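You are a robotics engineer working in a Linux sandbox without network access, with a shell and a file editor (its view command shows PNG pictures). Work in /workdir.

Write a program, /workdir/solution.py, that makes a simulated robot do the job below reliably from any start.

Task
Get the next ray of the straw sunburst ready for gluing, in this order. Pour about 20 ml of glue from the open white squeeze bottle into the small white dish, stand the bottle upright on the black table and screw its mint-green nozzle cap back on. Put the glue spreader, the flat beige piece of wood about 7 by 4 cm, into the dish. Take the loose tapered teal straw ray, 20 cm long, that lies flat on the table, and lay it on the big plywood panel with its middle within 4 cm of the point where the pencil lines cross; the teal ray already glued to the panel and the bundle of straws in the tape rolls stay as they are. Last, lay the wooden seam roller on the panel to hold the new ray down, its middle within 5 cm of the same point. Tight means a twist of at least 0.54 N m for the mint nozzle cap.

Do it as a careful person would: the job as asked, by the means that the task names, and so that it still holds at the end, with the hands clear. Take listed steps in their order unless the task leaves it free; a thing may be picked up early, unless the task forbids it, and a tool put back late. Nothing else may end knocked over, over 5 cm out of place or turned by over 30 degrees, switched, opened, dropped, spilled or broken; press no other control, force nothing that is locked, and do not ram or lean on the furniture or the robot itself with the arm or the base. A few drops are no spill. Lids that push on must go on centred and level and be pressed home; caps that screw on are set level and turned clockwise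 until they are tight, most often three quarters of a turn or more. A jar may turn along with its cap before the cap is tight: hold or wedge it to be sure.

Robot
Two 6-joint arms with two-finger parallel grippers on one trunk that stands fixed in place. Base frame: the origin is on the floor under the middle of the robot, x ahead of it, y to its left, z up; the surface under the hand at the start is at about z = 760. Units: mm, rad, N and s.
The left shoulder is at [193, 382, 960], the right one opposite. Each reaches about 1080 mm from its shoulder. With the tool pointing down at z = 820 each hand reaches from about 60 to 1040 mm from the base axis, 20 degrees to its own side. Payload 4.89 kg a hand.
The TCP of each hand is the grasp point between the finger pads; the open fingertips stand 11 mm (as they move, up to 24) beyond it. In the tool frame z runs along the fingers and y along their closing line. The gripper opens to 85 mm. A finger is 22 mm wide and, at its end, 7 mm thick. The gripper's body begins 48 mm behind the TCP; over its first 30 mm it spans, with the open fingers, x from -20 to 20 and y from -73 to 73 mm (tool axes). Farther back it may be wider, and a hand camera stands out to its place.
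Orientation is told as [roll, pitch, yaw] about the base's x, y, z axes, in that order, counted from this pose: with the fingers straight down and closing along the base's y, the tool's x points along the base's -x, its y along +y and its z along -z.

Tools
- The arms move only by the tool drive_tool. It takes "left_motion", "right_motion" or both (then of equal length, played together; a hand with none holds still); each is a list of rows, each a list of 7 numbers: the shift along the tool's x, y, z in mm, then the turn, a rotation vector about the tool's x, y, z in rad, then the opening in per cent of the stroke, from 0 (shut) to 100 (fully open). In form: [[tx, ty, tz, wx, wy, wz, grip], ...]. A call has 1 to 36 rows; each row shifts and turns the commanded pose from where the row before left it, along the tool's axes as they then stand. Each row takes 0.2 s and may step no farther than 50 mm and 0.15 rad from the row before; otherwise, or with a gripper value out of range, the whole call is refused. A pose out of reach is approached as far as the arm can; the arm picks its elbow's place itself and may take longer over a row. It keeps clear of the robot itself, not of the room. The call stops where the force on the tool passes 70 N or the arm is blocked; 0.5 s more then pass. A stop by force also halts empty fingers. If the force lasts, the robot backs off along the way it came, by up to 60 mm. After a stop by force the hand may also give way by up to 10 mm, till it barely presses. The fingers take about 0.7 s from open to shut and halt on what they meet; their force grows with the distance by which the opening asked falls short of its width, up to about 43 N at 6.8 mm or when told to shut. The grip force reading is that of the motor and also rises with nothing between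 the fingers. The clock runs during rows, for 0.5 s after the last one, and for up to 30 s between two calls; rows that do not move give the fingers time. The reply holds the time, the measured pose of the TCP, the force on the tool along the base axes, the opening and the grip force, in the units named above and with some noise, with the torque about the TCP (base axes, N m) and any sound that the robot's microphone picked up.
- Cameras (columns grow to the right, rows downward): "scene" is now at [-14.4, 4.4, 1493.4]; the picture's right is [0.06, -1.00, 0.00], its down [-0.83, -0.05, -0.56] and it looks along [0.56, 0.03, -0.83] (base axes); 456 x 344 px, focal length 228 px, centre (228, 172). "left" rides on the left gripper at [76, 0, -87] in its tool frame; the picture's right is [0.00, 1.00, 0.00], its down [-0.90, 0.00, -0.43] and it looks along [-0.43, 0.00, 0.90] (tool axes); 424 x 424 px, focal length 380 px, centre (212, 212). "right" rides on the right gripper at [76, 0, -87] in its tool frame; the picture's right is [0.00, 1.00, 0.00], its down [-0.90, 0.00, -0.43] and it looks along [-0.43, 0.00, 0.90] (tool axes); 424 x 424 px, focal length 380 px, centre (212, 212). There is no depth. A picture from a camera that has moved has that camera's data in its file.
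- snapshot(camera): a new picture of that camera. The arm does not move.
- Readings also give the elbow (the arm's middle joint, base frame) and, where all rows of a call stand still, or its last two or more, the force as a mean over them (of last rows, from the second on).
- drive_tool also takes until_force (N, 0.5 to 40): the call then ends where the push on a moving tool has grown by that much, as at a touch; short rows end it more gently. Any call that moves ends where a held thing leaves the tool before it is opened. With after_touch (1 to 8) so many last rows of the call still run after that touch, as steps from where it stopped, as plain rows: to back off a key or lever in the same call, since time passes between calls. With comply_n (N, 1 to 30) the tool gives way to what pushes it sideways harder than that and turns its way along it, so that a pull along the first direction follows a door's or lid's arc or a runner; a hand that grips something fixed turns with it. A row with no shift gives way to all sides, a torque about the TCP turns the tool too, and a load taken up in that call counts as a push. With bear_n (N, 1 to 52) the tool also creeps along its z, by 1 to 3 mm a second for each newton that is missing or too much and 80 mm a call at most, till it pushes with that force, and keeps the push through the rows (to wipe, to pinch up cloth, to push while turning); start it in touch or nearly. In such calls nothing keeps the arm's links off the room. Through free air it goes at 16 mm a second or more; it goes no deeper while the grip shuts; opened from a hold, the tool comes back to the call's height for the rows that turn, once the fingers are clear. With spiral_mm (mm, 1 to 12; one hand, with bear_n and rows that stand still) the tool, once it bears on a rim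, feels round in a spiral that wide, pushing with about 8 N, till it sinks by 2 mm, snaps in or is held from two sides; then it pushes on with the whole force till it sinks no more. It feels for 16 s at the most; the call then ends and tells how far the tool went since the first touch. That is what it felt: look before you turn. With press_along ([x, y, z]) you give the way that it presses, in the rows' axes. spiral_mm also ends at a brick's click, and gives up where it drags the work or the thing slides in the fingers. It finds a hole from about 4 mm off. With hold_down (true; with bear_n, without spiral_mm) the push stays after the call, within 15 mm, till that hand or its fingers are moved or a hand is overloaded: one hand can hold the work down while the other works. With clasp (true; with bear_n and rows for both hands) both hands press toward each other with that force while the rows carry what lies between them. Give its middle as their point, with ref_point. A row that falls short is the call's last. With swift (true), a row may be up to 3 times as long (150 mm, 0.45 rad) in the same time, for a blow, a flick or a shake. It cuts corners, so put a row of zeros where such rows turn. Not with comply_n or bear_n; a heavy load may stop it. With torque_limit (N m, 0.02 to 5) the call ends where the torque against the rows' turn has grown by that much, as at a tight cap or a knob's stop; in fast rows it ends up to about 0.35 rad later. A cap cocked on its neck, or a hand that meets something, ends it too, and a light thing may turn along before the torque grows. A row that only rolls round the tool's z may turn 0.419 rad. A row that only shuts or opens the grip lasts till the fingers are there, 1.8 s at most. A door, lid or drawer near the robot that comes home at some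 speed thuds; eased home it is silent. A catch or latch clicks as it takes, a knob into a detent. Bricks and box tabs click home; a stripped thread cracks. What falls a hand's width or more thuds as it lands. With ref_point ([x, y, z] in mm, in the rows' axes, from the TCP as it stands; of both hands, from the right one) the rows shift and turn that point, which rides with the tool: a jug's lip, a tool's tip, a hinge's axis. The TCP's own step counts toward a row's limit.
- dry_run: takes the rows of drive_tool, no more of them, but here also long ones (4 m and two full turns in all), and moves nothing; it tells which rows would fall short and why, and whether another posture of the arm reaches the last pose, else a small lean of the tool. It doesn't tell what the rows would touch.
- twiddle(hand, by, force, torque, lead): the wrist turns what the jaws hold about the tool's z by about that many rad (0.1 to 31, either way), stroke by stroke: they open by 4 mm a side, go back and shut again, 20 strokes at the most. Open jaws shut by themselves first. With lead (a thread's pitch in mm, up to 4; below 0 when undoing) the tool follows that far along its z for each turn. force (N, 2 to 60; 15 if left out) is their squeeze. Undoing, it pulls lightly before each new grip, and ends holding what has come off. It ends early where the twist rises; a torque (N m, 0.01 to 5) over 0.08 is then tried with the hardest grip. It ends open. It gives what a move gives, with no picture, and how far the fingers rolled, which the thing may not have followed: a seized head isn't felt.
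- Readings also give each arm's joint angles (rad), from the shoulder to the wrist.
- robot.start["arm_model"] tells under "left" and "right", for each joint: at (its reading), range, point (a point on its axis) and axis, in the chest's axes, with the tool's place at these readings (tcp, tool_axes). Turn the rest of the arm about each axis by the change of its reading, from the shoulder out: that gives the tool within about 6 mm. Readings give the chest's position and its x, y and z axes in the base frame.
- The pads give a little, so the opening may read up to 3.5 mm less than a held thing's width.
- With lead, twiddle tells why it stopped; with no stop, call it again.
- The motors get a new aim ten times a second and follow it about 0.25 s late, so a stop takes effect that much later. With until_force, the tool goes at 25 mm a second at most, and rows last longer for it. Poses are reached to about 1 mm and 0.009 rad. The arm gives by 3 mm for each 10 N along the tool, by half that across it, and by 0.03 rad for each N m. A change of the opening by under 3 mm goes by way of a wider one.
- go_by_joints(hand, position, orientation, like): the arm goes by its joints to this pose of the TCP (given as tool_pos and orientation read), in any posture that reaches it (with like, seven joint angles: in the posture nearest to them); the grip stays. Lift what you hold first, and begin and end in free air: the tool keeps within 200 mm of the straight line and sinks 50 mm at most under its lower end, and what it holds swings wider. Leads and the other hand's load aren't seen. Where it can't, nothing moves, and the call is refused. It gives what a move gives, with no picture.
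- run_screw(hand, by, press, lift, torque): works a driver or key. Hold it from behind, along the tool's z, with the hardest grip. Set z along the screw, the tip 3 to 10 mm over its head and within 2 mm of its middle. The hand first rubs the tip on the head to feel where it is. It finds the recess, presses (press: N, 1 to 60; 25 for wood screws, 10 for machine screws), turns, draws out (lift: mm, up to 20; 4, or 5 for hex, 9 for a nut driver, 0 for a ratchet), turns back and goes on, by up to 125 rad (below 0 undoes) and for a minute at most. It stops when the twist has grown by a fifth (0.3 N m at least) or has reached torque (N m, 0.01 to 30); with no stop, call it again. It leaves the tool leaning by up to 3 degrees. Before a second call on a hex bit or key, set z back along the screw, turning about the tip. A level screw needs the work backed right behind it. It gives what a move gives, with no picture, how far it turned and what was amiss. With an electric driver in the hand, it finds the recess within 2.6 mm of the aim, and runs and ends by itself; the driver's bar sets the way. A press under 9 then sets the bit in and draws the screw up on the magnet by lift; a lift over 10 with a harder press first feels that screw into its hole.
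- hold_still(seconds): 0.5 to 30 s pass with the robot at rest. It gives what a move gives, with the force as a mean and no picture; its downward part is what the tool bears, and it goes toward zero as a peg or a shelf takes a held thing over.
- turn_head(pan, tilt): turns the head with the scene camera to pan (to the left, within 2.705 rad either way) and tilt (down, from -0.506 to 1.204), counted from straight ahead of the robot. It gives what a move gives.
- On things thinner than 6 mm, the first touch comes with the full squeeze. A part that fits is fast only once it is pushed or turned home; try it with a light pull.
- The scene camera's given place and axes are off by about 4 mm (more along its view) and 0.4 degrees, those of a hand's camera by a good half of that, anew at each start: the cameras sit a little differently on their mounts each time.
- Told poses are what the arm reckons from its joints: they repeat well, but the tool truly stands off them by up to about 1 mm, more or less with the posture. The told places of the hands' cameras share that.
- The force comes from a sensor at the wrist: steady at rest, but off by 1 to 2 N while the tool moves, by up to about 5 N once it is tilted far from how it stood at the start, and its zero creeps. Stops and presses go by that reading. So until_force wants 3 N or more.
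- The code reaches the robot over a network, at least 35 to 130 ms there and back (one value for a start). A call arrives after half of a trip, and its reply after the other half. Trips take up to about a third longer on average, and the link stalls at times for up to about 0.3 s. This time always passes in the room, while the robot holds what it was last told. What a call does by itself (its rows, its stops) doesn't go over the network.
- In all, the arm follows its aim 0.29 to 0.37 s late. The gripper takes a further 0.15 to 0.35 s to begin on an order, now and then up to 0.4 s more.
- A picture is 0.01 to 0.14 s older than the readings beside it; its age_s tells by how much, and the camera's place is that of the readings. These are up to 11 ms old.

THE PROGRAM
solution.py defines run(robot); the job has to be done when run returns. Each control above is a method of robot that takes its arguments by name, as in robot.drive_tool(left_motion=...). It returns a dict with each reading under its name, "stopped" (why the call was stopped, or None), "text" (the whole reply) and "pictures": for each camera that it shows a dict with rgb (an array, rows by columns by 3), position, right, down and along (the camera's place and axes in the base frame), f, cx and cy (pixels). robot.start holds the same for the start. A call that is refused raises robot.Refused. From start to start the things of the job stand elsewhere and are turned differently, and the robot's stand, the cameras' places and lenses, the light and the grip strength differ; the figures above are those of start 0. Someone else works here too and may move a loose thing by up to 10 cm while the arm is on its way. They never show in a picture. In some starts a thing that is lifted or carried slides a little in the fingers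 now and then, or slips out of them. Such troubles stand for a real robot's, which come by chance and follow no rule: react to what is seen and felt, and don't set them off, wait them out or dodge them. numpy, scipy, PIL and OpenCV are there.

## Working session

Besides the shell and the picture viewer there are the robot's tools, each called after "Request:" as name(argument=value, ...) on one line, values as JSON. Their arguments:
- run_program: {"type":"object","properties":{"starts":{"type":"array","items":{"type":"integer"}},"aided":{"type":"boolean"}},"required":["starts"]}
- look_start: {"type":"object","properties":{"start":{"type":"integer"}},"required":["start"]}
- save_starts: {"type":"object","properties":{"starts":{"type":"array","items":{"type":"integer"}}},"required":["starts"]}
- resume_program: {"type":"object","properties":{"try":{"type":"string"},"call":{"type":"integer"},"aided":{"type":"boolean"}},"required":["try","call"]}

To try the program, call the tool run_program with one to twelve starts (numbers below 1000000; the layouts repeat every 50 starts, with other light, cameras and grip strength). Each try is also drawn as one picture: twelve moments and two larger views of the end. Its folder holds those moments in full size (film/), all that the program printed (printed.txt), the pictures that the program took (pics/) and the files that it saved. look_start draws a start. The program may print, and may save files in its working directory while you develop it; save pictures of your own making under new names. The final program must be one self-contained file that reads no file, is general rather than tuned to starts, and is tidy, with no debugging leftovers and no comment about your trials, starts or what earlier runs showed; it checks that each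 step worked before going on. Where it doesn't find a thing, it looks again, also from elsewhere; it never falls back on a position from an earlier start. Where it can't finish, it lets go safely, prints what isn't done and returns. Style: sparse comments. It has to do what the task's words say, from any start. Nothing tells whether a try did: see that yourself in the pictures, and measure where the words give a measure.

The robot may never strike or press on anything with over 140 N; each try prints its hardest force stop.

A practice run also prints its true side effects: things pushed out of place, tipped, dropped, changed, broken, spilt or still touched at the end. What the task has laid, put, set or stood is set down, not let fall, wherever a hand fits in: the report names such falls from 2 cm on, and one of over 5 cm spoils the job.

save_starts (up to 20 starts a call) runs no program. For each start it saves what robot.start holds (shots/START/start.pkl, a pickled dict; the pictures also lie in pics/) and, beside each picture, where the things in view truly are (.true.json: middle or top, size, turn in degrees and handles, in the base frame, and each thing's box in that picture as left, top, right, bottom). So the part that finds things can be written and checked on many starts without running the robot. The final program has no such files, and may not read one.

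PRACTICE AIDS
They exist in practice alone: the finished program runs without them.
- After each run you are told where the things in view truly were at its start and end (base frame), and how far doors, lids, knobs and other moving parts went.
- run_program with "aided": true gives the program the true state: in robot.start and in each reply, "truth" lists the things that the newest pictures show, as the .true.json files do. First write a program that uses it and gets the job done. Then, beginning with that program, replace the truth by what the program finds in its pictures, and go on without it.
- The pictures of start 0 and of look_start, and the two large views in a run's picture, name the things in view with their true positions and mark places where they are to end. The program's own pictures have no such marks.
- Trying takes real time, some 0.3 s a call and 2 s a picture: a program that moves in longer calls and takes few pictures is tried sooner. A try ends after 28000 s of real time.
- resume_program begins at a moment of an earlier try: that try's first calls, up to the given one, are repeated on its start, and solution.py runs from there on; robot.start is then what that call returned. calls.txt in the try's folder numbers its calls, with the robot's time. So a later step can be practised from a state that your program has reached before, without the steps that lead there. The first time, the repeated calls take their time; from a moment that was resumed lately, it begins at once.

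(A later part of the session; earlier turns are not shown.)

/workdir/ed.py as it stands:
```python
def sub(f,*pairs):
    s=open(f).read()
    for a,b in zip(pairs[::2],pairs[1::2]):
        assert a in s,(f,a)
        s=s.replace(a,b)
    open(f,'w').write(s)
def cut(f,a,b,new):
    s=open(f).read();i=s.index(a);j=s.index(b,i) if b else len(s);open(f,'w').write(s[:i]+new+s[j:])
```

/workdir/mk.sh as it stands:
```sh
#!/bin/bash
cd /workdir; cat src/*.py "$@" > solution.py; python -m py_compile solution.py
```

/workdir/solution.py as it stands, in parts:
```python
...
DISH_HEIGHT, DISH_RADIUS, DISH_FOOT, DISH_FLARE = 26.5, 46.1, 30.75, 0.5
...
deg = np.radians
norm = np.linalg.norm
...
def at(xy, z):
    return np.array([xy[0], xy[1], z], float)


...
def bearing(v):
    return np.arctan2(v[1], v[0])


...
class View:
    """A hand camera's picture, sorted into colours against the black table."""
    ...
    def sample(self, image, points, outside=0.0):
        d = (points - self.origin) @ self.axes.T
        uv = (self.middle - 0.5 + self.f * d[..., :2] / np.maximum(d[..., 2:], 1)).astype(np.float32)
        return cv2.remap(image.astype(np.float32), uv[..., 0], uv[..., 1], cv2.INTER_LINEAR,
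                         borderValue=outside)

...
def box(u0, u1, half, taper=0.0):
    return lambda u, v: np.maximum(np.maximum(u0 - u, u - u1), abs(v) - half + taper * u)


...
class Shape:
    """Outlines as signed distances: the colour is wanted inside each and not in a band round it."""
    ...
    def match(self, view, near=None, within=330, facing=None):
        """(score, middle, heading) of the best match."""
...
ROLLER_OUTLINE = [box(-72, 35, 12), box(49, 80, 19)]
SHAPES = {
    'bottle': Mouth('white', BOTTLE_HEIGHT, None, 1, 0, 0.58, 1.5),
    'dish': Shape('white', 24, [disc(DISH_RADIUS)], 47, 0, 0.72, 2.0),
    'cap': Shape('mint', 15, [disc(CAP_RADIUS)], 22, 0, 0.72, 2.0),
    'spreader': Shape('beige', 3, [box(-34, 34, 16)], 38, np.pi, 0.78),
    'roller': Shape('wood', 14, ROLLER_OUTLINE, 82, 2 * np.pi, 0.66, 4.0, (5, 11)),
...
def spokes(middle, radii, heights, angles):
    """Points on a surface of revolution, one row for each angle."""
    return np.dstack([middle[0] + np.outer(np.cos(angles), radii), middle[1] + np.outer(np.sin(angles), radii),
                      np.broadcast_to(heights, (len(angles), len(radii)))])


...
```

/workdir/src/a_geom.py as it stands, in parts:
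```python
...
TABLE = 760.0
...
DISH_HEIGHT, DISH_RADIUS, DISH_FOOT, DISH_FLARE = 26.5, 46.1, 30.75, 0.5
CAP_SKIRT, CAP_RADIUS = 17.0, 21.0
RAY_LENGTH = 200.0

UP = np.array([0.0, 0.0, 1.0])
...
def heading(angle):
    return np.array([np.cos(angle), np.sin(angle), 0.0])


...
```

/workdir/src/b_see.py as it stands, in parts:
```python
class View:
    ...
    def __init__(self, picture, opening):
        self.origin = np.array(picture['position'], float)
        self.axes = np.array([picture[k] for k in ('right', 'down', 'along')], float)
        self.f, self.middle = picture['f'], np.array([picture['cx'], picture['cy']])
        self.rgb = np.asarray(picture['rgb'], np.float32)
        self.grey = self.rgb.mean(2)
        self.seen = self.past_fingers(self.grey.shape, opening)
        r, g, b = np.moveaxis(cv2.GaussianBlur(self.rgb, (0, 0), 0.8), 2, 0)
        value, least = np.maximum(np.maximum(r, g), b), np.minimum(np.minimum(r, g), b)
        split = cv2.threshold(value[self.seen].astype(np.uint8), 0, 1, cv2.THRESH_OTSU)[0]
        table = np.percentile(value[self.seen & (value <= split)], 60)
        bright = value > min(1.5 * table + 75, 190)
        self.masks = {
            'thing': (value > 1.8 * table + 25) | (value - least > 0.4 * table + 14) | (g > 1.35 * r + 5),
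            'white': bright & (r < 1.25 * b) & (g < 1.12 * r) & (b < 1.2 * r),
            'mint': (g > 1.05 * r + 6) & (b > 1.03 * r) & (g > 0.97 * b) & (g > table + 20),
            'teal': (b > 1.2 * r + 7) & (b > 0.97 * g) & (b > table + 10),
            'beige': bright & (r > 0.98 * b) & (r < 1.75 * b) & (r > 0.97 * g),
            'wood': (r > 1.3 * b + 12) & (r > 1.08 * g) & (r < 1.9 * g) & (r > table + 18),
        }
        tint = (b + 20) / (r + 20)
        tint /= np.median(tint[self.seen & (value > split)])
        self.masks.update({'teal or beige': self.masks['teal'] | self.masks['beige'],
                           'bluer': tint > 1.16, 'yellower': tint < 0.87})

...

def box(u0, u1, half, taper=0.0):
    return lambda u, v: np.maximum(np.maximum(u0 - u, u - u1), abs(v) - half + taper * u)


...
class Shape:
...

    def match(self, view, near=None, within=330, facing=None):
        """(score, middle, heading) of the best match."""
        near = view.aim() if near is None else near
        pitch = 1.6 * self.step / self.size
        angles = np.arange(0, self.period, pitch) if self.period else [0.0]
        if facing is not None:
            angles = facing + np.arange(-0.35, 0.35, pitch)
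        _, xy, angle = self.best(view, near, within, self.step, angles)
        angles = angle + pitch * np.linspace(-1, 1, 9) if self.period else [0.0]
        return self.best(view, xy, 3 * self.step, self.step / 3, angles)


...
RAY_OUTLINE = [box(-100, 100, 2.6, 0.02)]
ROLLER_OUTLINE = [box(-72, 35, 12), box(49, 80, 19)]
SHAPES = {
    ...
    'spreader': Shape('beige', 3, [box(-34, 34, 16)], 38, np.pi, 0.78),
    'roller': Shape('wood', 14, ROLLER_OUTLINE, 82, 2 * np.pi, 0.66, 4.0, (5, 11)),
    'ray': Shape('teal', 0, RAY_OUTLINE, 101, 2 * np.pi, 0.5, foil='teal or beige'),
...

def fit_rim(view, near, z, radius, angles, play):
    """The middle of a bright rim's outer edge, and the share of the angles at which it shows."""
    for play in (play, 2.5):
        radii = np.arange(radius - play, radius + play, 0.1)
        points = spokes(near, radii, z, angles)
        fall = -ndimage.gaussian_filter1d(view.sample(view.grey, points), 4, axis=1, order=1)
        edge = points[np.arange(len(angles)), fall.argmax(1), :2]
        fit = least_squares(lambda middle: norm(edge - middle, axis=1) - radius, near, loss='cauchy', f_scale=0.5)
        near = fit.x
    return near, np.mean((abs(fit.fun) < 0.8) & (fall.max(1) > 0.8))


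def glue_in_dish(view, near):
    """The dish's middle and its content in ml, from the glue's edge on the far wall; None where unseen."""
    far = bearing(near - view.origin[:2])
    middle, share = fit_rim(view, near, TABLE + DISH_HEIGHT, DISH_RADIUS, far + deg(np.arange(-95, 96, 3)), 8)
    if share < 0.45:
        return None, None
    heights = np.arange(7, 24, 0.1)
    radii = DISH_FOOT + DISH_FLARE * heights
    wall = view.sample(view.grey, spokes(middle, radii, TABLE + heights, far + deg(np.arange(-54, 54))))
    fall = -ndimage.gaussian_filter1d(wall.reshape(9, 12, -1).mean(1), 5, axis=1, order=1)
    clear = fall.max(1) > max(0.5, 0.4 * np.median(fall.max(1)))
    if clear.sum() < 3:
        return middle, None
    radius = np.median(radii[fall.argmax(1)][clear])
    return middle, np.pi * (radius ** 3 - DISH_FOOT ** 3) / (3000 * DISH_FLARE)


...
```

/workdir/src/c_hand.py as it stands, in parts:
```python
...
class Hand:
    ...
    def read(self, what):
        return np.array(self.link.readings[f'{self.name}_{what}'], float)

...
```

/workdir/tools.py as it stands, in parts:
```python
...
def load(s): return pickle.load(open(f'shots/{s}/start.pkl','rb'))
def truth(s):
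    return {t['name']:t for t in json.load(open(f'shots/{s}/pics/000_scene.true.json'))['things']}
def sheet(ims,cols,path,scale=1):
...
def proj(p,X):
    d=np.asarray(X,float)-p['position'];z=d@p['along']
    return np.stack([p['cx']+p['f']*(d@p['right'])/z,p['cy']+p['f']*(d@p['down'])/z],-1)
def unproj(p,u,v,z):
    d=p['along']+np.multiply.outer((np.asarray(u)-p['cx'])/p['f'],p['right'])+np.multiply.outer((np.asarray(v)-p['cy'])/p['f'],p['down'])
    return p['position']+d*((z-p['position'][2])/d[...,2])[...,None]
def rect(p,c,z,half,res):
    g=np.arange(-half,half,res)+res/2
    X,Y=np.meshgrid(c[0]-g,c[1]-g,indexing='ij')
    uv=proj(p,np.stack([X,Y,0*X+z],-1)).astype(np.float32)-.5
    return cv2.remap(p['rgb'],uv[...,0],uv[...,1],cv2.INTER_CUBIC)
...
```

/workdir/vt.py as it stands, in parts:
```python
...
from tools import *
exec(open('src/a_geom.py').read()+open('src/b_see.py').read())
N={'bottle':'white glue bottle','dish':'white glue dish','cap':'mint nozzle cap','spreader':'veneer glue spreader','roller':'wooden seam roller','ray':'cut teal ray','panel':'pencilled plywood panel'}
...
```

View /workdir/tmp.png

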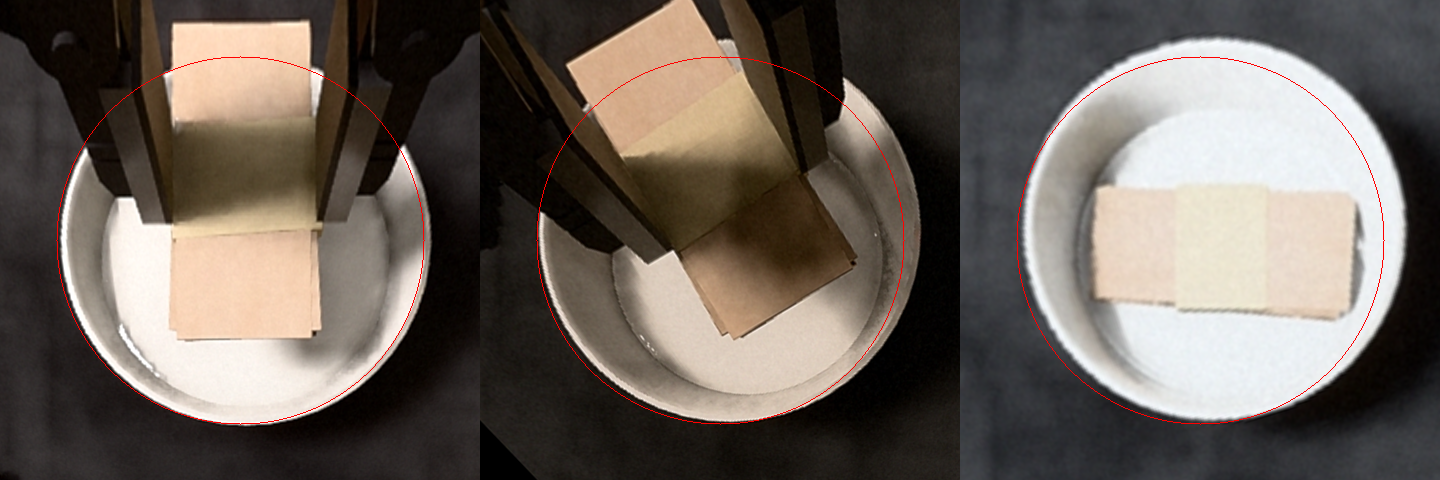

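```bash
cd /workdir
cut -c1-160 runs/021_start21/printed.txt; python3 -c "
from tools import *
fs=['000_scene','002_right','004_right','007_left','010_left','012_left','051_right','053_right','056_right']
sheet([np.array(Image.open(f'runs/021_start21/pics/{f}.png').convert('RGB')) for f in fs],3,'tmp.png')
"
```

```text
   match 0.89 [703.33 149.67] 45
  [13 t37] right.feel [] -> False [ 427.1 -120.5  772.1] 0.0
  [14 t39] right.feel [] -> True [ 438.5 -120.1  772.3] 0.0
   match dish 0.87 [662.47 536.9 ] 0
   match spreader 0.97 [834.47 497.24] 31
   plan move the spreader (left (0 0 0) 0) cost 0
   match spreader 0.94 [833.47 498.24] 31
  [26 t59] left.feel [] -> True [833.6 498.4 781. ] 48.3
  [28 t62] left.grip [0] -> 31.7 [833.5 498.6 783.5] 31.7
   [29] STOP stopped in row 4 (left hand): the held thing left the tool; the commanded pose is now the measured one
Trouble: the left hand did not get through: stopped in row 4 (left hand): the held thing left the tool; the commanded pose is now the measured one.
  [30 t66] left.grip [16.0] -> 16.0 [833.7 498.5 825.6] 16.0
  [34 t75] right.grip [16.0] -> 16.0 [ 349.3 -479.3 1140.4] 16.0
cross [702.   148.32] [-10168.   1638.]
   match roller 0.65 [ 620.51 -308.88] 28
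   match roller 0.72 [ 615.17 -307.55] 29
   match ray 0.97 [ 600.54 -182.79] 357
   match ray 0.93 [ 600.54 -182.79] -3
  [47 t102] right.feel [] -> True [ 575.7 -182.   784.3] 0.0
   [48] truth ray [ 507. -178.  760.] None None off [-24.  -4.  24.]
   match ray 0.91 [ 507.48 -179.64] 2
  [55 t119] right.grip [0] -> 1.3 [ 417.4 -167.   760.2] 1.3
   [56] truth ray [ 507. -178.  768.] None None off [-90.  -3.  14.]
   [57] truth ray [ 507. -178.  823.] None None off [-90.  -3.  13.]
   plan carry it (0.74 0 0) cost 0
   [58] truth ray [709. 140. 821.] None None off [-63. -63.  14.]
   [59] truth ray [712. 137. 794.] None None off [-69. -57.  11.]
   [60] truth ray [709. 140. 782.] None None off [-66. -60.  13.]
  [60 t135] right.feel [] -> True [642.9  80.2 794.7] 1.3
   [61] truth ray [704. 144. 769.] None None off [-61. -64.  27.]
  [61 t137] right.grip [14] -> 14.4 [643.2  80.1 796.2] 14.4
   match 0.86 [705.84 143.37] 53
   match roller 0.65 [ 620.51 -308.88] 29
   match roller 0.72 [ 615.17 -307.55] 29
   plan move the roller (right (0 0 0) 0) cost 15
   match roller 0.64 [ 621.84 -304.88] 27
  [74 t163] right.feel [] -> True [ 614.9 -309.2  781.8] 42.4
  [76 t166] right.grip [0] -> 23.2 [ 614.8 -309.   783.7] 23.2
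   plan carry it (0.447 0 0) cost 0
   [78] truth spreader [835. 501. 762.] 31.0 0 off [-133. -364.   64.]
  [79 t175] right.feel [] -> True [702.9 138.7 818.3] 22.7
  [80 t176] right.grip [38] -> 38.4 [702.8 137.5 819.5] 38.4
   [83] truth ray [771. 247. 769.] None None off [ -92. -118.  191.]
   match 0.74 [737.48 165.97] 236
```

View /workdir/tmp.png

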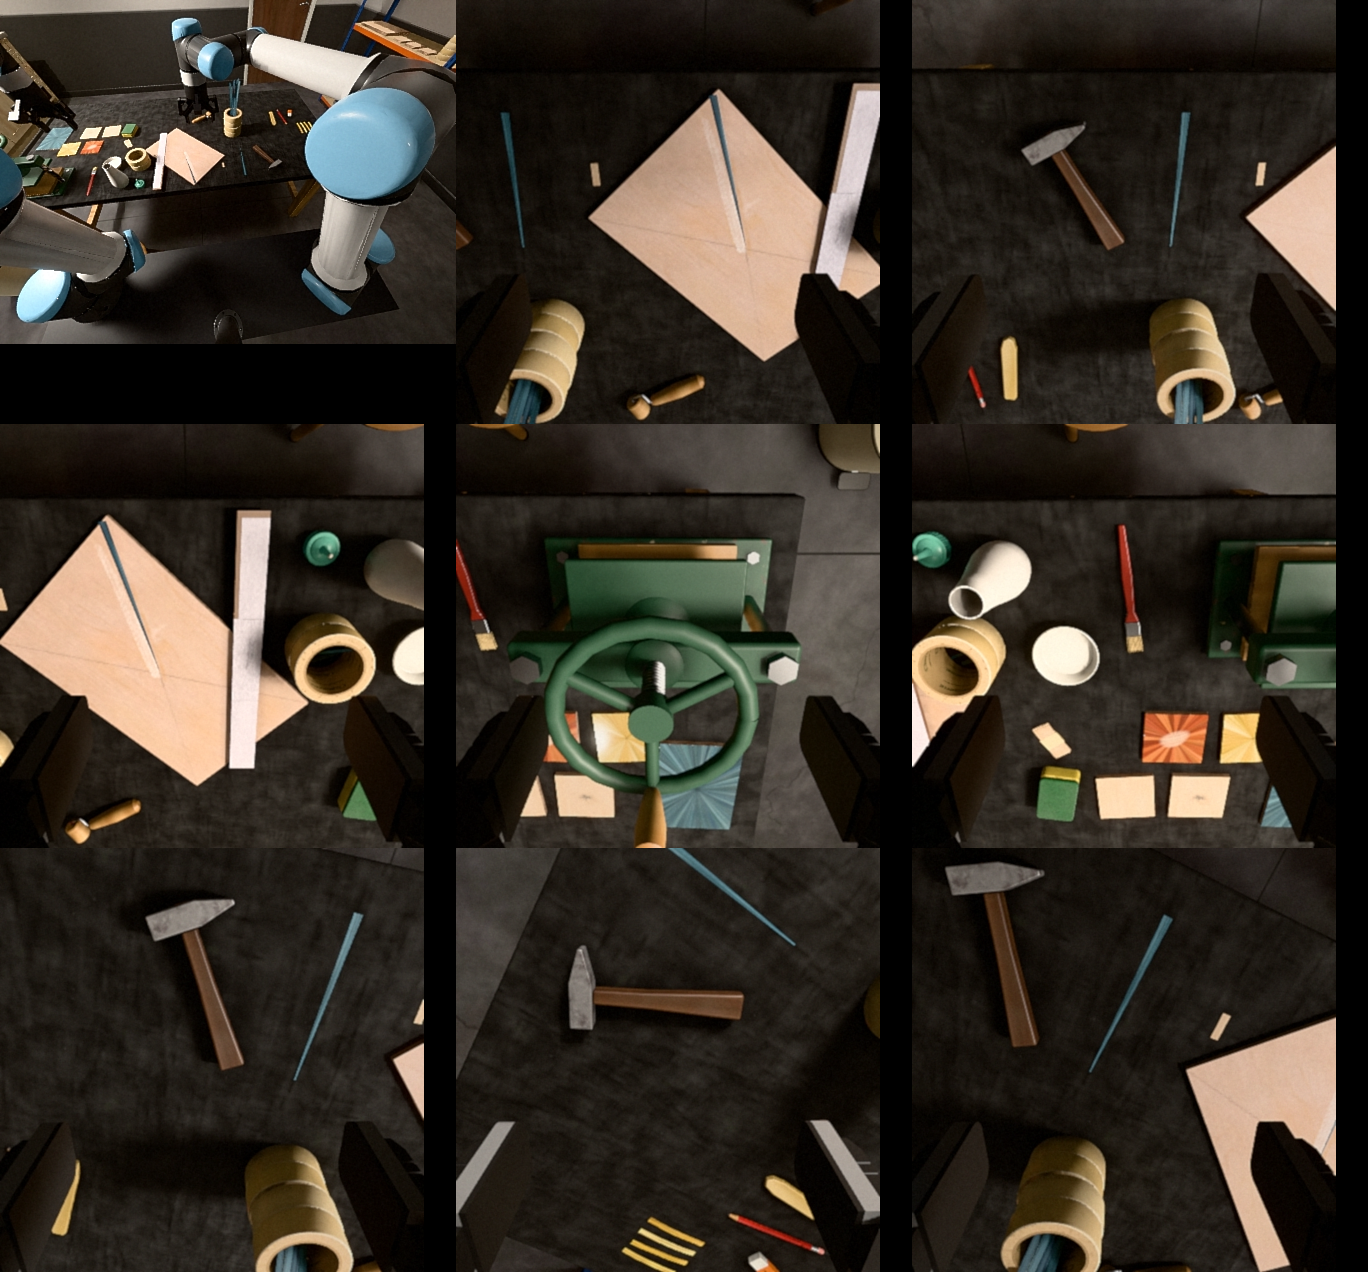

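```bash
cd /workdir; cat > rl.py <<'E'
from tools import *
from solution import *
import sys
np.set_printoptions(suppress=True,precision=2,linewidth=200)
def ld(f):
    d=json.load(open(f[:-4]+'.json'));d={k:(np.array(v,float) if isinstance(v,list) else v) for k,v in d.items()};d['rgb']=np.array(Image.open(f).convert('RGB'));return d
def wing(s,a=10): return lambda u,v: box(51,78,(19-a)/2)(u,v-s*(19+a)/2)
A=SHAPES['roller']
B=Shape('wood',14,ROLLER_OUTLINE+[wing(1),wing(-1)],82,2*np.pi,.66,4.0,(5,11))
C=Shape('wood',14,ROLLER_OUTLINE+[wing(1,12),wing(-1,12)],82,2*np.pi,.66,4.0,(5,11))
files=[(s,f) for s in range(50) for f in glob.glob(f'shots/{s}/pics/000_[lr]*.png')]
files+=[(s,f) for s in (1,5,13,21) for f in sorted(glob.glob(f'runs/021_start{s}/pics/*_[lr]*.png'))]
R={'roller':[],'hammer':[]}
for s,f in files:
    T=truth(s);d=None
    for key in R:
        t=[t for n,t in T.items() if key in n]
        if not t: continue
        c=np.array(t[0]['centre'])
        d=d or ld(f);uv=proj(d,c)
        if not(30<uv[0]<394 and 30<uv[1]<394) or (c-d['position'])@d['along']<100: continue
        v=View(d,85)
        if not v.seen[int(uv[1]),int(uv[0])]: continue
        r=[x.match(v,c[:2],35)[0] for x in (A,B,C)]
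        if r[0]>.4: R[key].append(r);print(key,f,np.array(r),uv.round(),flush=True)
for k,r in R.items(): print(k,np.percentile(r,[0,5,25,50,75,95,100],axis=0).T)
E
timeout 550 python3 rl.py > rl.txt; tail -7 rl.txt; grep roller rl.txt | sort -k3 | head -20; grep hammer rl.txt | sort -k3 -r | head
```

```text
roller runs/021_start21/pics/007_left.png [0.73 0.65 0.66] [105. 392.]
roller [[0.54 0.73 0.82 0.87 0.93 0.94 0.96]
 [0.45 0.64 0.78 0.83 0.91 0.94 0.96]
 [0.4  0.64 0.77 0.83 0.91 0.94 0.96]]
hammer [[0.5  0.51 0.53 0.54 0.56 0.57 0.57]
 [0.26 0.27 0.34 0.37 0.39 0.42 0.43]
 [0.22 0.23 0.27 0.3  0.32 0.37 0.39]]
roller [[0.54 0.73 0.82 0.87 0.93 0.94 0.96]
roller shots/3/pics/000_right.png [0.54 0.45 0.4 ] [139. 302.]
roller shots/17/pics/000_right.png [0.58 0.58 0.58] [203. 379.]
roller runs/021_start21/pics/002_right.png [0.71 0.62 0.63] [214. 391.]
roller runs/021_start13/pics/050_right.png [0.72 0.72 0.72] [306. 179.]
roller runs/021_start21/pics/007_left.png [0.73 0.65 0.66] [105. 392.]
roller runs/021_start13/pics/090_right.png [0.74 0.74 0.74] [228. 317.]
roller runs/021_start13/pics/032_right.png [0.76 0.76 0.76] [162. 350.]
roller runs/021_start13/pics/000_right.png [0.76 0.76 0.76] [202. 388.]
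roller shots/13/pics/000_right.png [0.76 0.76 0.76] [202. 388.]
roller shots/34/pics/000_right.png [0.77 0.57 0.56] [ 86. 220.]
roller runs/021_start13/pics/036_left.png [0.77 0.76 0.76] [199. 362.]
roller runs/021_start13/pics/120_right.png [0.78 0.78 0.78] [222. 159.]
roller shots/36/pics/000_right.png [0.79 0.71 0.71] [197. 334.]
roller shots/26/pics/000_right.png [0.81 0.74 0.74] [184. 334.]
roller shots/10/pics/000_right.png [0.82 0.76 0.75] [208. 349.]
roller shots/39/pics/000_right.png [0.82 0.77 0.76] [192. 340.]
roller shots/40/pics/000_right.png [0.82 0.77 0.76] [203. 340.]
roller shots/49/pics/000_right.png [0.82 0.78 0.77] [156. 295.]
roller shots/35/pics/000_right.png [0.82 0.8  0.79] [164. 354.]
hammer runs/021_start13/pics/090_right.png [0.57 0.26 0.22] [99. 99.]
hammer runs/021_start13/pics/032_right.png [0.55 0.36 0.29] [ 48. 143.]
hammer shots/25/pics/000_right.png [0.53 0.43 0.39] [ 39. 196.]
hammer shots/0/pics/000_right.png [0.5  0.37 0.3 ] [ 49. 206.]
hammer [[0.5  0.51 0.53 0.54 0.56 0.57 0.57]
```

```bash
cd /workdir; cat > rl2.py <<'E'
exec(open('rl.py').read().split('files=')[0])
ims=[]
for f,c in (('runs/021_start21/pics/004_right.png',(615,-307)),('runs/021_start21/pics/051_right.png',(615,-307)),('runs/021_start21/pics/053_right.png',(615,-307)),('runs/021_start21/pics/056_right.png',(615,-307)),
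  ('runs/021_start13/pics/050_right.png',None),('runs/021_start13/pics/120_right.png',None),('runs/021_start21/pics/002_right.png',(1000,34)),('shots/34/pics/000_right.png',34)):
    if c is None or isinstance(c,int): c=truth(c or 13)['wooden seam roller']['centre'][:2]
    d=ld(f);v=View(d,85);c=np.array(c,float)
    print(f,[round(x.match(v,c,60)[0],2) for x in (A,B,C)])
    im=rect(d,c,774,110,.7);d2=dict(d,rgb=np.dstack([v.masks['wood']*255]*3).astype(np.uint8));ims+=[im,rect(d2,c,774,110,.7)]
sheet(ims,4,'tmp.png')
E
python3 rl2.py
```

```text
runs/021_start21/pics/004_right.png [np.float32(0.73), np.float32(0.45), np.float32(0.33)]
runs/021_start21/pics/051_right.png [np.float32(0.65), np.float32(0.29), np.float32(0.16)]
runs/021_start21/pics/053_right.png [np.float32(0.72), np.float32(0.44), np.float32(0.32)]
runs/021_start21/pics/056_right.png [np.float32(0.7), np.float32(0.4), np.float32(0.27)]
runs/021_start13/pics/050_right.png [np.float32(0.72), np.float32(0.72), np.float32(0.72)]
runs/021_start13/pics/120_right.png [np.float32(0.78), np.float32(0.78), np.float32(0.78)]
runs/021_start21/pics/002_right.png [np.float32(0.71), np.float32(0.62), np.float32(0.63)]
shots/34/pics/000_right.png [np.float32(0.77), np.float32(0.57), np.float32(0.56)]
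```

View /workdir/tmp.png

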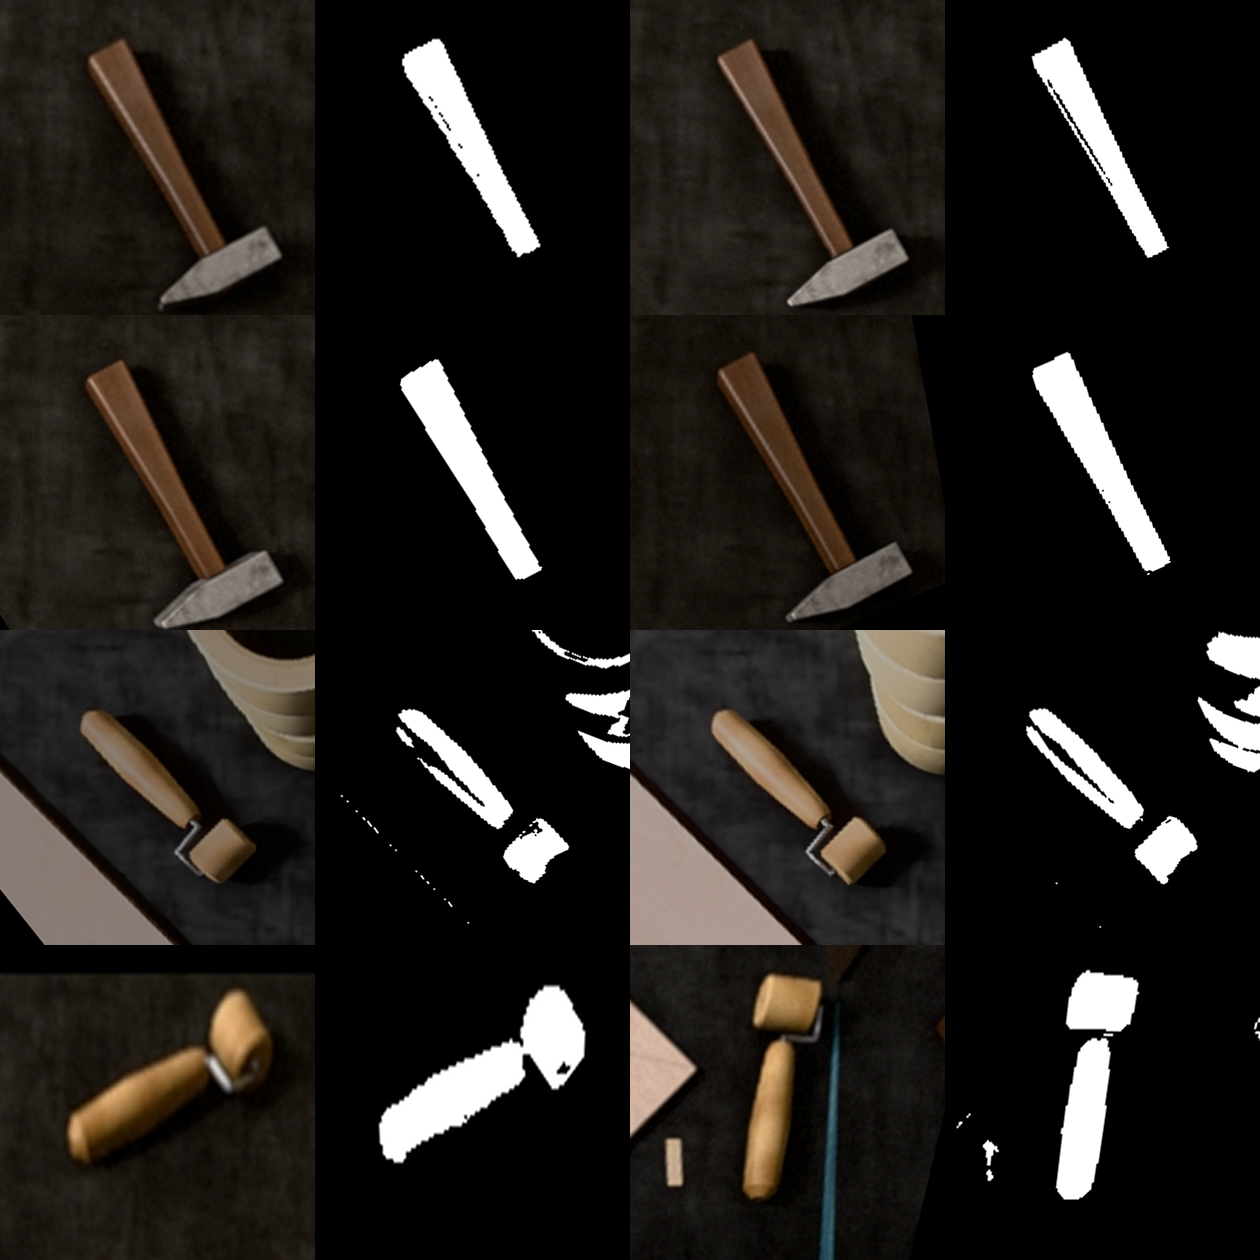

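```bash
cd /workdir; sed -n 74,90p runs/021_start21/calls.txt | cut -c1-220; ls runs/021_start21/film; python3 -c "
from tools import *
fs=sorted(glob.glob('runs/021_start21/film/*.png'))
print(fs)
ims=[np.array(Image.open(f).convert('RGB')) for f in fs[-5:]]+[np.array(Image.open('runs/021_start21/pics/106_right.png').convert('RGB'))]
print([i.shape for i in ims]);sheet(ims,3,'tmp.png',0.8)
"
```

```text
74 162.9 s drive_tool
75 163.8 s drive_tool
76 166.0 s drive_tool
77 167.6 s drive_tool
78 173.3 s drive_tool
79 174.8 s drive_tool
80 176.2 s drive_tool
81 178.3 s drive_tool
82 180.1 s drive_tool
83 180.2 s snapshot
00_0s.png
01_12s.png
02_37s.png
03_56s.png
04_68s.png
05_82s.png
06_94s.png
07_105s.png
08_124s.png
09_150s.png
10_168s.png
11_180s.png
['runs/021_start21/film/00_0s.png', 'runs/021_start21/film/01_12s.png', 'runs/021_start21/film/02_37s.png', 'runs/021_start21/film/03_56s.png', 'runs/021_start21/film/04_68s.png', 'runs/021_start21/film/05_82s.png', 'runs/021_start21/film/06_94s.png', 'runs/021_start21/film/07_105s.png', 'runs/021_start21/film/08_124s.png', 'runs/021_start21/film/09_150s.png', 'runs/021_start21/film/10_168s.png', 'runs/021_start21/film/11_180s.png']
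[(400, 640, 3), (400, 640, 3), (400, 640, 3), (400, 640, 3), (400, 640, 3), (424, 424, 3)]
```

View /workdir/tmp.png

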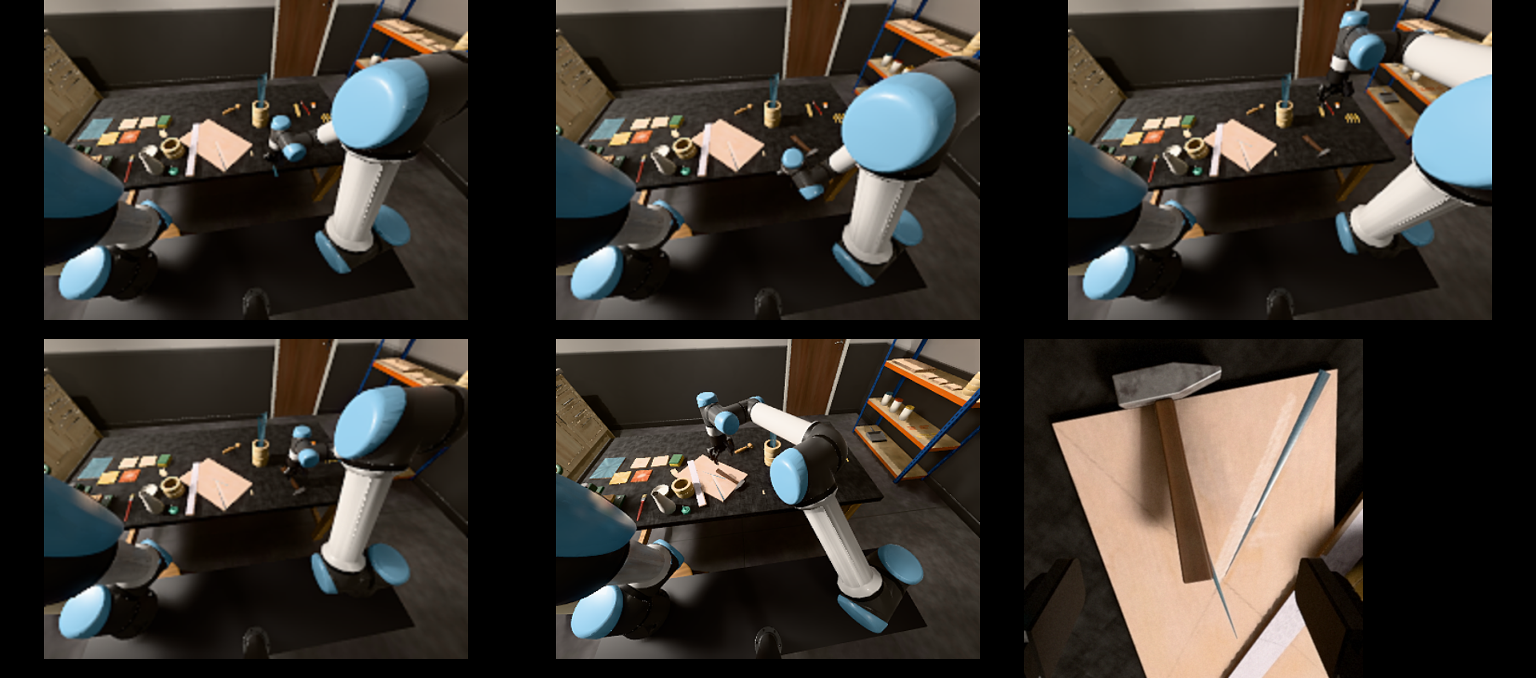

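```bash
cd /workdir; cat > lv.py <<'E'
from tools import *
from solution import *
import sys
np.set_printoptions(suppress=True,precision=2,linewidth=200)
def ld(f):
    d=json.load(open(f[:-4]+'.json'));d={k:(np.array(v,float) if isinstance(v,list) else v) for k,v in d.items()};d['rgb']=np.array(Image.open(f).convert('RGB'));return d
def level(f,c=None,show=None):
    d=ld(f);v=View(d,32)
    if c is None:
        X=unproj(d,212.,228.,786.5);c=X[:2]
    near=bearing(d['position'][:2]-c);ang=near+deg(np.arange(-105,106,3))
    r0=46.1
    for play in (8,2.5):
        radii=np.arange(r0-play,r0+play,.1);P=spokes(c,radii,786.5,ang)
        fall=-ndimage.gaussian_filter1d(v.sample(v.grey,P),4,axis=1,order=1)
        e=P[np.arange(len(ang)),fall.argmax(1),:2]
        x=least_squares(lambda m:norm(e-m[:2],axis=1)-m[2],[*c,r0],loss='cauchy',f_scale=.4).x;c,r0=x[:2],x[2]
    k=46.1/r0;d2=dict(d);d2['position']=at(c,786.5)+(d['position']-at(c,786.5))*k;v=View(d2,32)
    ang=near+deg(np.arange(-110,110,1));H=np.arange(7,24,.05)
    W=v.sample(v.grey,spokes(c,DISH_FOOT+DISH_FLARE*H,760+H,ang))
    G=ndimage.gaussian_filter1d(W.reshape(-1,5,len(H)).mean(1),7,axis=1,order=1)
    h=H[20+G[:,20:-20].argmin(1)]
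    side=np.r_[h[:10],h[-10:]]
    print(f,'rim',x,'h',h.round(1),'\n  side median',np.median(h[:10]),np.median(h[-10:]),'mid',np.median(h[10:-10]))
    return cv2.resize(np.clip((W.T[::-1]-W.min())*255/(W.max()-W.min()),0,255).astype(np.uint8),(660,340))
if __name__=='__main__':
    sheet([level(f) for f in sys.argv[1:]],2,'tmp.png')
E
python3 lv.py runs/021_start1/pics/216_left.png runs/021_start5/pics/040_left.png runs/021_start13/pics/068_left.png
```

```text
runs/021_start1/pics/216_left.png rim [719.94 648.51  46.22] h [16.3 14.3 13.7 13.1 12.3 12.2 12.3 12.7 13.5 15.3 16.5 16.5 16.3 16.4 16.5 16.1 16.2 16.4 16.3 16.5 16.4 15.6 16.2 16.  16.1 16.  16.8 16.4 15.9 14.7 13.7 13.7 12.5 12.4 16.3 13.2 13.5 13.4 14.9
 14.5 15.7 14.9 16.2 16.2] 
  side median 13.299999999999978 14.899999999999972 mid 16.249999999999968
runs/021_start5/pics/040_left.png rim [718.28 615.51  47.72] h [11.5 11.5 11.5 11.5 11.5 10.6 10.7 11.6  8.  11.7 11.6 11.8 11.8 11.9 11.9 12.1 12.2 12.2 12.4 12.3 12.6 12.5 12.3 12.7 12.6 12.6 12.3 12.2 12.1 12.1 12.1 12.1 12.1 11.9 11.9 11.8 11.7 11.7 11.4
  8.   8.  11.6 11.6 11.5] 
  side median 11.499999999999984 11.599999999999984 mid 12.174999999999981
runs/021_start13/pics/068_left.png rim [800.44 646.19  47.96] h [11.5 11.5 11.7 11.6 11.5 11.7 11.6 11.5 11.5 11.9 12.5 12.  12.5 12.3 11.7 13.  14.3 22.  22.9 22.7  9.8 15.8 13.9 15.9 22.9 19.8 21.7 22.9 22.9 12.5 18.7 17.4 16.1 11.6 12.1 11.6 11.3 11.7 11.5
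 11.6 11.5 11.6 11.5 11.5] 
  side median 11.574999999999983 11.574999999999983 mid 15.899999999999968
```

View /workdir/tmp.png

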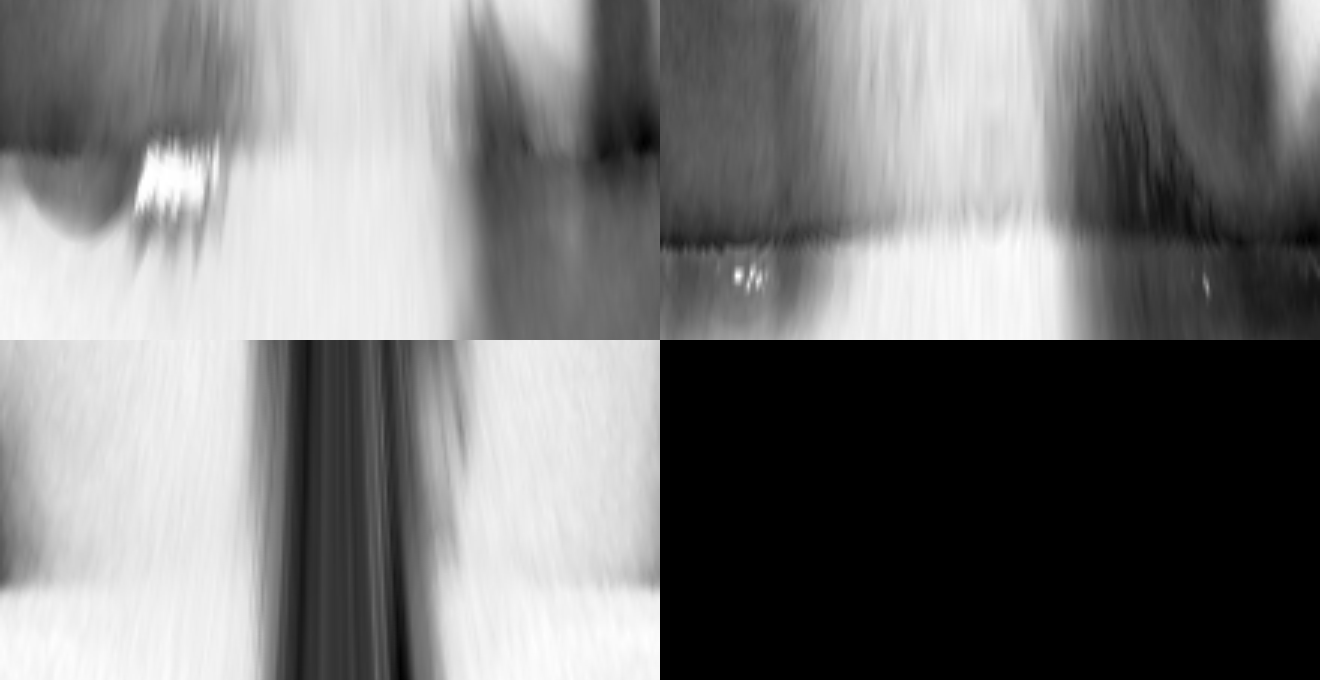

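```bash
cd /workdir; cat ed.py
python3 - <<'E'
from ed import *
sub('src/a_geom.py',"CAP_SKIRT, CAP_RADIUS = 17.0, 21.0\nRAY_LENGTH = 200.0\n","CAP_RADIUS = 21.0\n")
f='src/b_see.py'
sub(f,"""        tint = (b + 20) / (r + 20)
""","""        self.masks['wood'] |= ndimage.binary_closing(self.masks['wood'], iterations=4) & self.masks['thing']
        tint = (b + 20) / (r + 20)
""")
sub(f,"""def box(u0, u1, half, taper=0.0):
    return lambda u, v: np.maximum(np.maximum(u0 - u, u - u1), abs(v) - half + taper * u)""",
"""def box(u0, u1, half, taper=0.0, aside=0.0):
    return lambda u, v: np.maximum(np.maximum(u0 - u, u - u1), abs(v - aside) - half + taper * u)""")
sub(f,"ROLLER_OUTLINE = [box(-72, 35, 12), box(49, 80, 19)]","""# The wheel's two sides count by themselves, which tells the roller from other tools' handles.
ROLLER_OUTLINE = [box(-72, 35, 12), box(49, 80, 19), box(51, 78, 3.5, aside=15.5), box(51, 78, 3.5, aside=-15.5)]""")
sub(f,"82, 2 * np.pi, 0.66, 4.0, (5, 11))","82, 2 * np.pi, 0.55, 4.0, (5, 11))")
sub(f,"def match(self, view, near=None, within=330, facing=None):","def match(self, view, near=None, within=420, facing=None):")
cut(f,"def fit_rim(","def glue_in_dish(",'''def fit_rim(view, near, facing, stiffness):
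    """The dish's middle from the arc of its rim toward a heading, and the share of that arc that shows."""
    angles, circle = facing + deg(np.arange(-99, 100, 3)), np.append(near, DISH_RADIUS)
    for play in (9, 2.5):
        points = spokes(circle, circle[2] + np.arange(-play, play, 0.1), TABLE + DISH_HEIGHT, angles)
        fall = -ndimage.gaussian_filter1d(view.sample(view.grey, points), 4, axis=1, order=1)
        edge = points[np.arange(len(angles)), fall.argmax(1), :2]
        fit = least_squares(lambda c: norm(edge - c[:2], axis=1) - c[2], circle, loss='cauchy', f_scale=0.5,
                            bounds=np.array([-1, 1])[:, None] * (np.inf, np.inf, stiffness) + (0, 0, DISH_RADIUS))
        circle = fit.x
    return circle[:2], np.mean((abs(fit.fun) < 0.8) & (fall.max(1) > 0.8))


def held_spreader(view, top, angle):
    """The middle of the spreader in the fingers, from its ends and the sides of its near half."""
    tint = np.log((view.rgb[..., 0] + 12) / (view.rgb[..., 2] + 12))

    def off_centre(line, direction, half):
        out = half + np.arange(-9, 9, 0.1)
        edges = [ndimage.gaussian_filter1d(view.sample(tint, line[:, None] + out[:, None] * way).mean(0), 5, order=1)
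                 for way in (direction, -direction)]
        first, second = (out[edge.argmin()] for edge in edges)
        return direction * (first - second) / 2 if abs(first + second - 2 * half) < 5 else 0

    along, aside, spread = heading(angle), heading(angle + np.pi / 2), np.linspace(-6, 6, 13)[:, None]
    return (top + off_centre(top + spread * aside, along, 34) + off_centre(top + (spread - 24) * along, aside, 16))[:2]


''')
sub(f,"middle, share = fit_rim(view, near, TABLE + DISH_HEIGHT, DISH_RADIUS, far + deg(np.arange(-95, 96, 3)), 8)","middle, share = fit_rim(view, near, far, 0.01)")
sub(f,"def fit_rim(view, near, facing, stiffness):","def fit_rim(view, near, facing, radius_play):")
sub(f,"(np.inf, np.inf, stiffness)","(np.inf, np.inf, radius_play)")
E
./mk.sh; cat > sp.py <<'E'
from lv import *
for s,n,tcp,yaw in ((1,'216_left',0,0),(5,'040_left',0,30),(13,'068_left',0,90)):
    d=ld(f'runs/021_start{s}/pics/{n}.png');v=View(d,32)
    y=d['right'];z=.903*d['along']-.43*d['down'];x=np.cross(y,z);p=d['position']-76*x+87*z
    ang=bearing(-x);top=p+z*(809.3-p[2])/z[2]
    c,sh=fit_rim(v,top[:2],ang+np.pi,3);h=held_spreader(v,top,ang)
    T=np.array(truth(s)['white glue dish']['centre'][:2])
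    print(s,'tcp',p,'nominal',top,'rim',c,sh,'held',h,'shift',c-h,'goal',top[:2]+c-h,'truth',T)
E
python3 sp.py
```

```text
def sub(f,*pairs):
    s=open(f).read()
    for a,b in zip(pairs[::2],pairs[1::2]):
        assert a in s,(f,a)
        s=s.replace(a,b)
    open(f,'w').write(s)
def cut(f,a,b,new):
    s=open(f).read();i=s.index(a);j=s.index(b,i) if b else len(s);open(f,'w').write(s[:i]+new+s[j:])
1 tcp [723.09 649.85 827.65] nominal [723.11 649.82 809.3 ] rim [719.9  648.51] 1.0 held [719.76 648.9 ] shift [ 0.14 -0.39] goal [723.24 649.43] truth [720. 650.]
5 tcp [720.26 614.74 826.29] nominal [720.28 614.75 809.3 ] rim [718.26 615.5 ] 1.0 held [720.66 612.31] shift [-2.4   3.19] goal [717.88 617.94] truth [716. 618.]
13 tcp [799.98 637.28 829.84] nominal [799.89 641.75 809.3 ] rim [800.43 646.18] 1.0 held [804.14 640.95] shift [-3.7   5.24] goal [796.19 646.98] truth [797. 645.]
```

```bash
cd /workdir; grep -h "left.grip \[0\]" runs/021_start5/printed.txt runs/021_start13/printed.txt | head -5; cat > sp.py <<'E'
from lv import *
ims=[]
for s,n,tz,need in ((1,'216_left',784.0,(-1,-1)),(5,'040_left',783.7,(-4,2)),(13,'068_left',785.3,(-3,3))):
    d=ld(f'runs/021_start{s}/pics/{n}.png');v=View(d,32)
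    y=d['right'];z=.903*d['along']-.43*d['down'];x=np.cross(y,z);p=d['position']-76*x+87*z
    ang=bearing(-x)
    for dz in (0,-1,-2):
        top=p+z*(764+dz-tz)/z[2]
        c,sh=fit_rim(v,top[:2],ang+np.pi,3);h=held_spreader(v,top,ang)
        print(s,'top',top,'shift',c-h,'need',need,'err along',(c-h-need)@heading(ang)[:2],'aside',(c-h-need)@heading(ang+np.pi/2)[:2])
        if dz==0:
            im=rect(d,h,top[2],45,.2);R=heading(ang)[:2],heading(ang+np.pi/2)[:2]
            P=np.array([a*34*R[0]+b*16*R[1] for a,b in((1,1),(1,-1),(-1,-1),(-1,1))])
            cv2.polylines(im,[np.rint(224.5-P[:,::-1]*5).astype(np.int32)],True,(255,0,0));ims.append(im)
sheet(ims,3,'tmp.png')
E
python3 sp.py
```

```text
  [28 t64] left.grip [0] -> 31.6 [734.7 486.5 783.5] 31.6
  [58 t121] left.grip [0] -> 24.8 [ 572.4 -101.8  784.4] 24.8
  [101 t222] left.grip [0] -> 25.2 [763.6  57.4 783.8] 25.2
  [50 t119] left.grip [0] -> 31.7 [1008.   511.7  785.5] 31.7
  [103 t242] left.grip [0] -> 24.8 [834.6  58.5 784.7] 24.8
1 top [723.11 649.82 807.65] shift [-0.96 -0.35] need (-1, -1) err along 0.04262522029985191 aside 0.6521669766397536
1 top [723.11 649.82 806.65] shift [-1.67 -0.35] need (-1, -1) err along -0.6632325578441861 aside 0.6545936257169539
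1 top [723.11 649.82 805.65] shift [-2.32 -0.35] need (-1, -1) err along -1.314109370466281 aside 0.6574548160315704
5 top [720.28 614.75 806.59] shift [-4.12  2.25] need (-4, 2) err along 0.02469614070023934 aside 0.27158433694770234
5 top [720.29 614.76 805.59] shift [-4.73  1.89] need (-4, 2) err along -0.6858869722087915 aside 0.27016942670246424
5 top [720.29 614.76 804.59] shift [-5.4   1.55] need (-4, 2) err along -1.435886972208679 aside 0.3201694267087168
13 top [799.88 641.91 808.54] shift [-3.75  4.47] need (-3, 3) err along 1.4655442355301578 aside 0.7542129403655607
13 top [799.88 642.13 807.54] shift [-3.8   3.35] need (-3, 3) err along 0.35040064135920834 aside 0.8005290802428734
13 top [799.88 642.35 806.54] shift [-3.89  2.28] need (-3, 3) err along -0.7182484993575916 aside 0.8884766775140327
```

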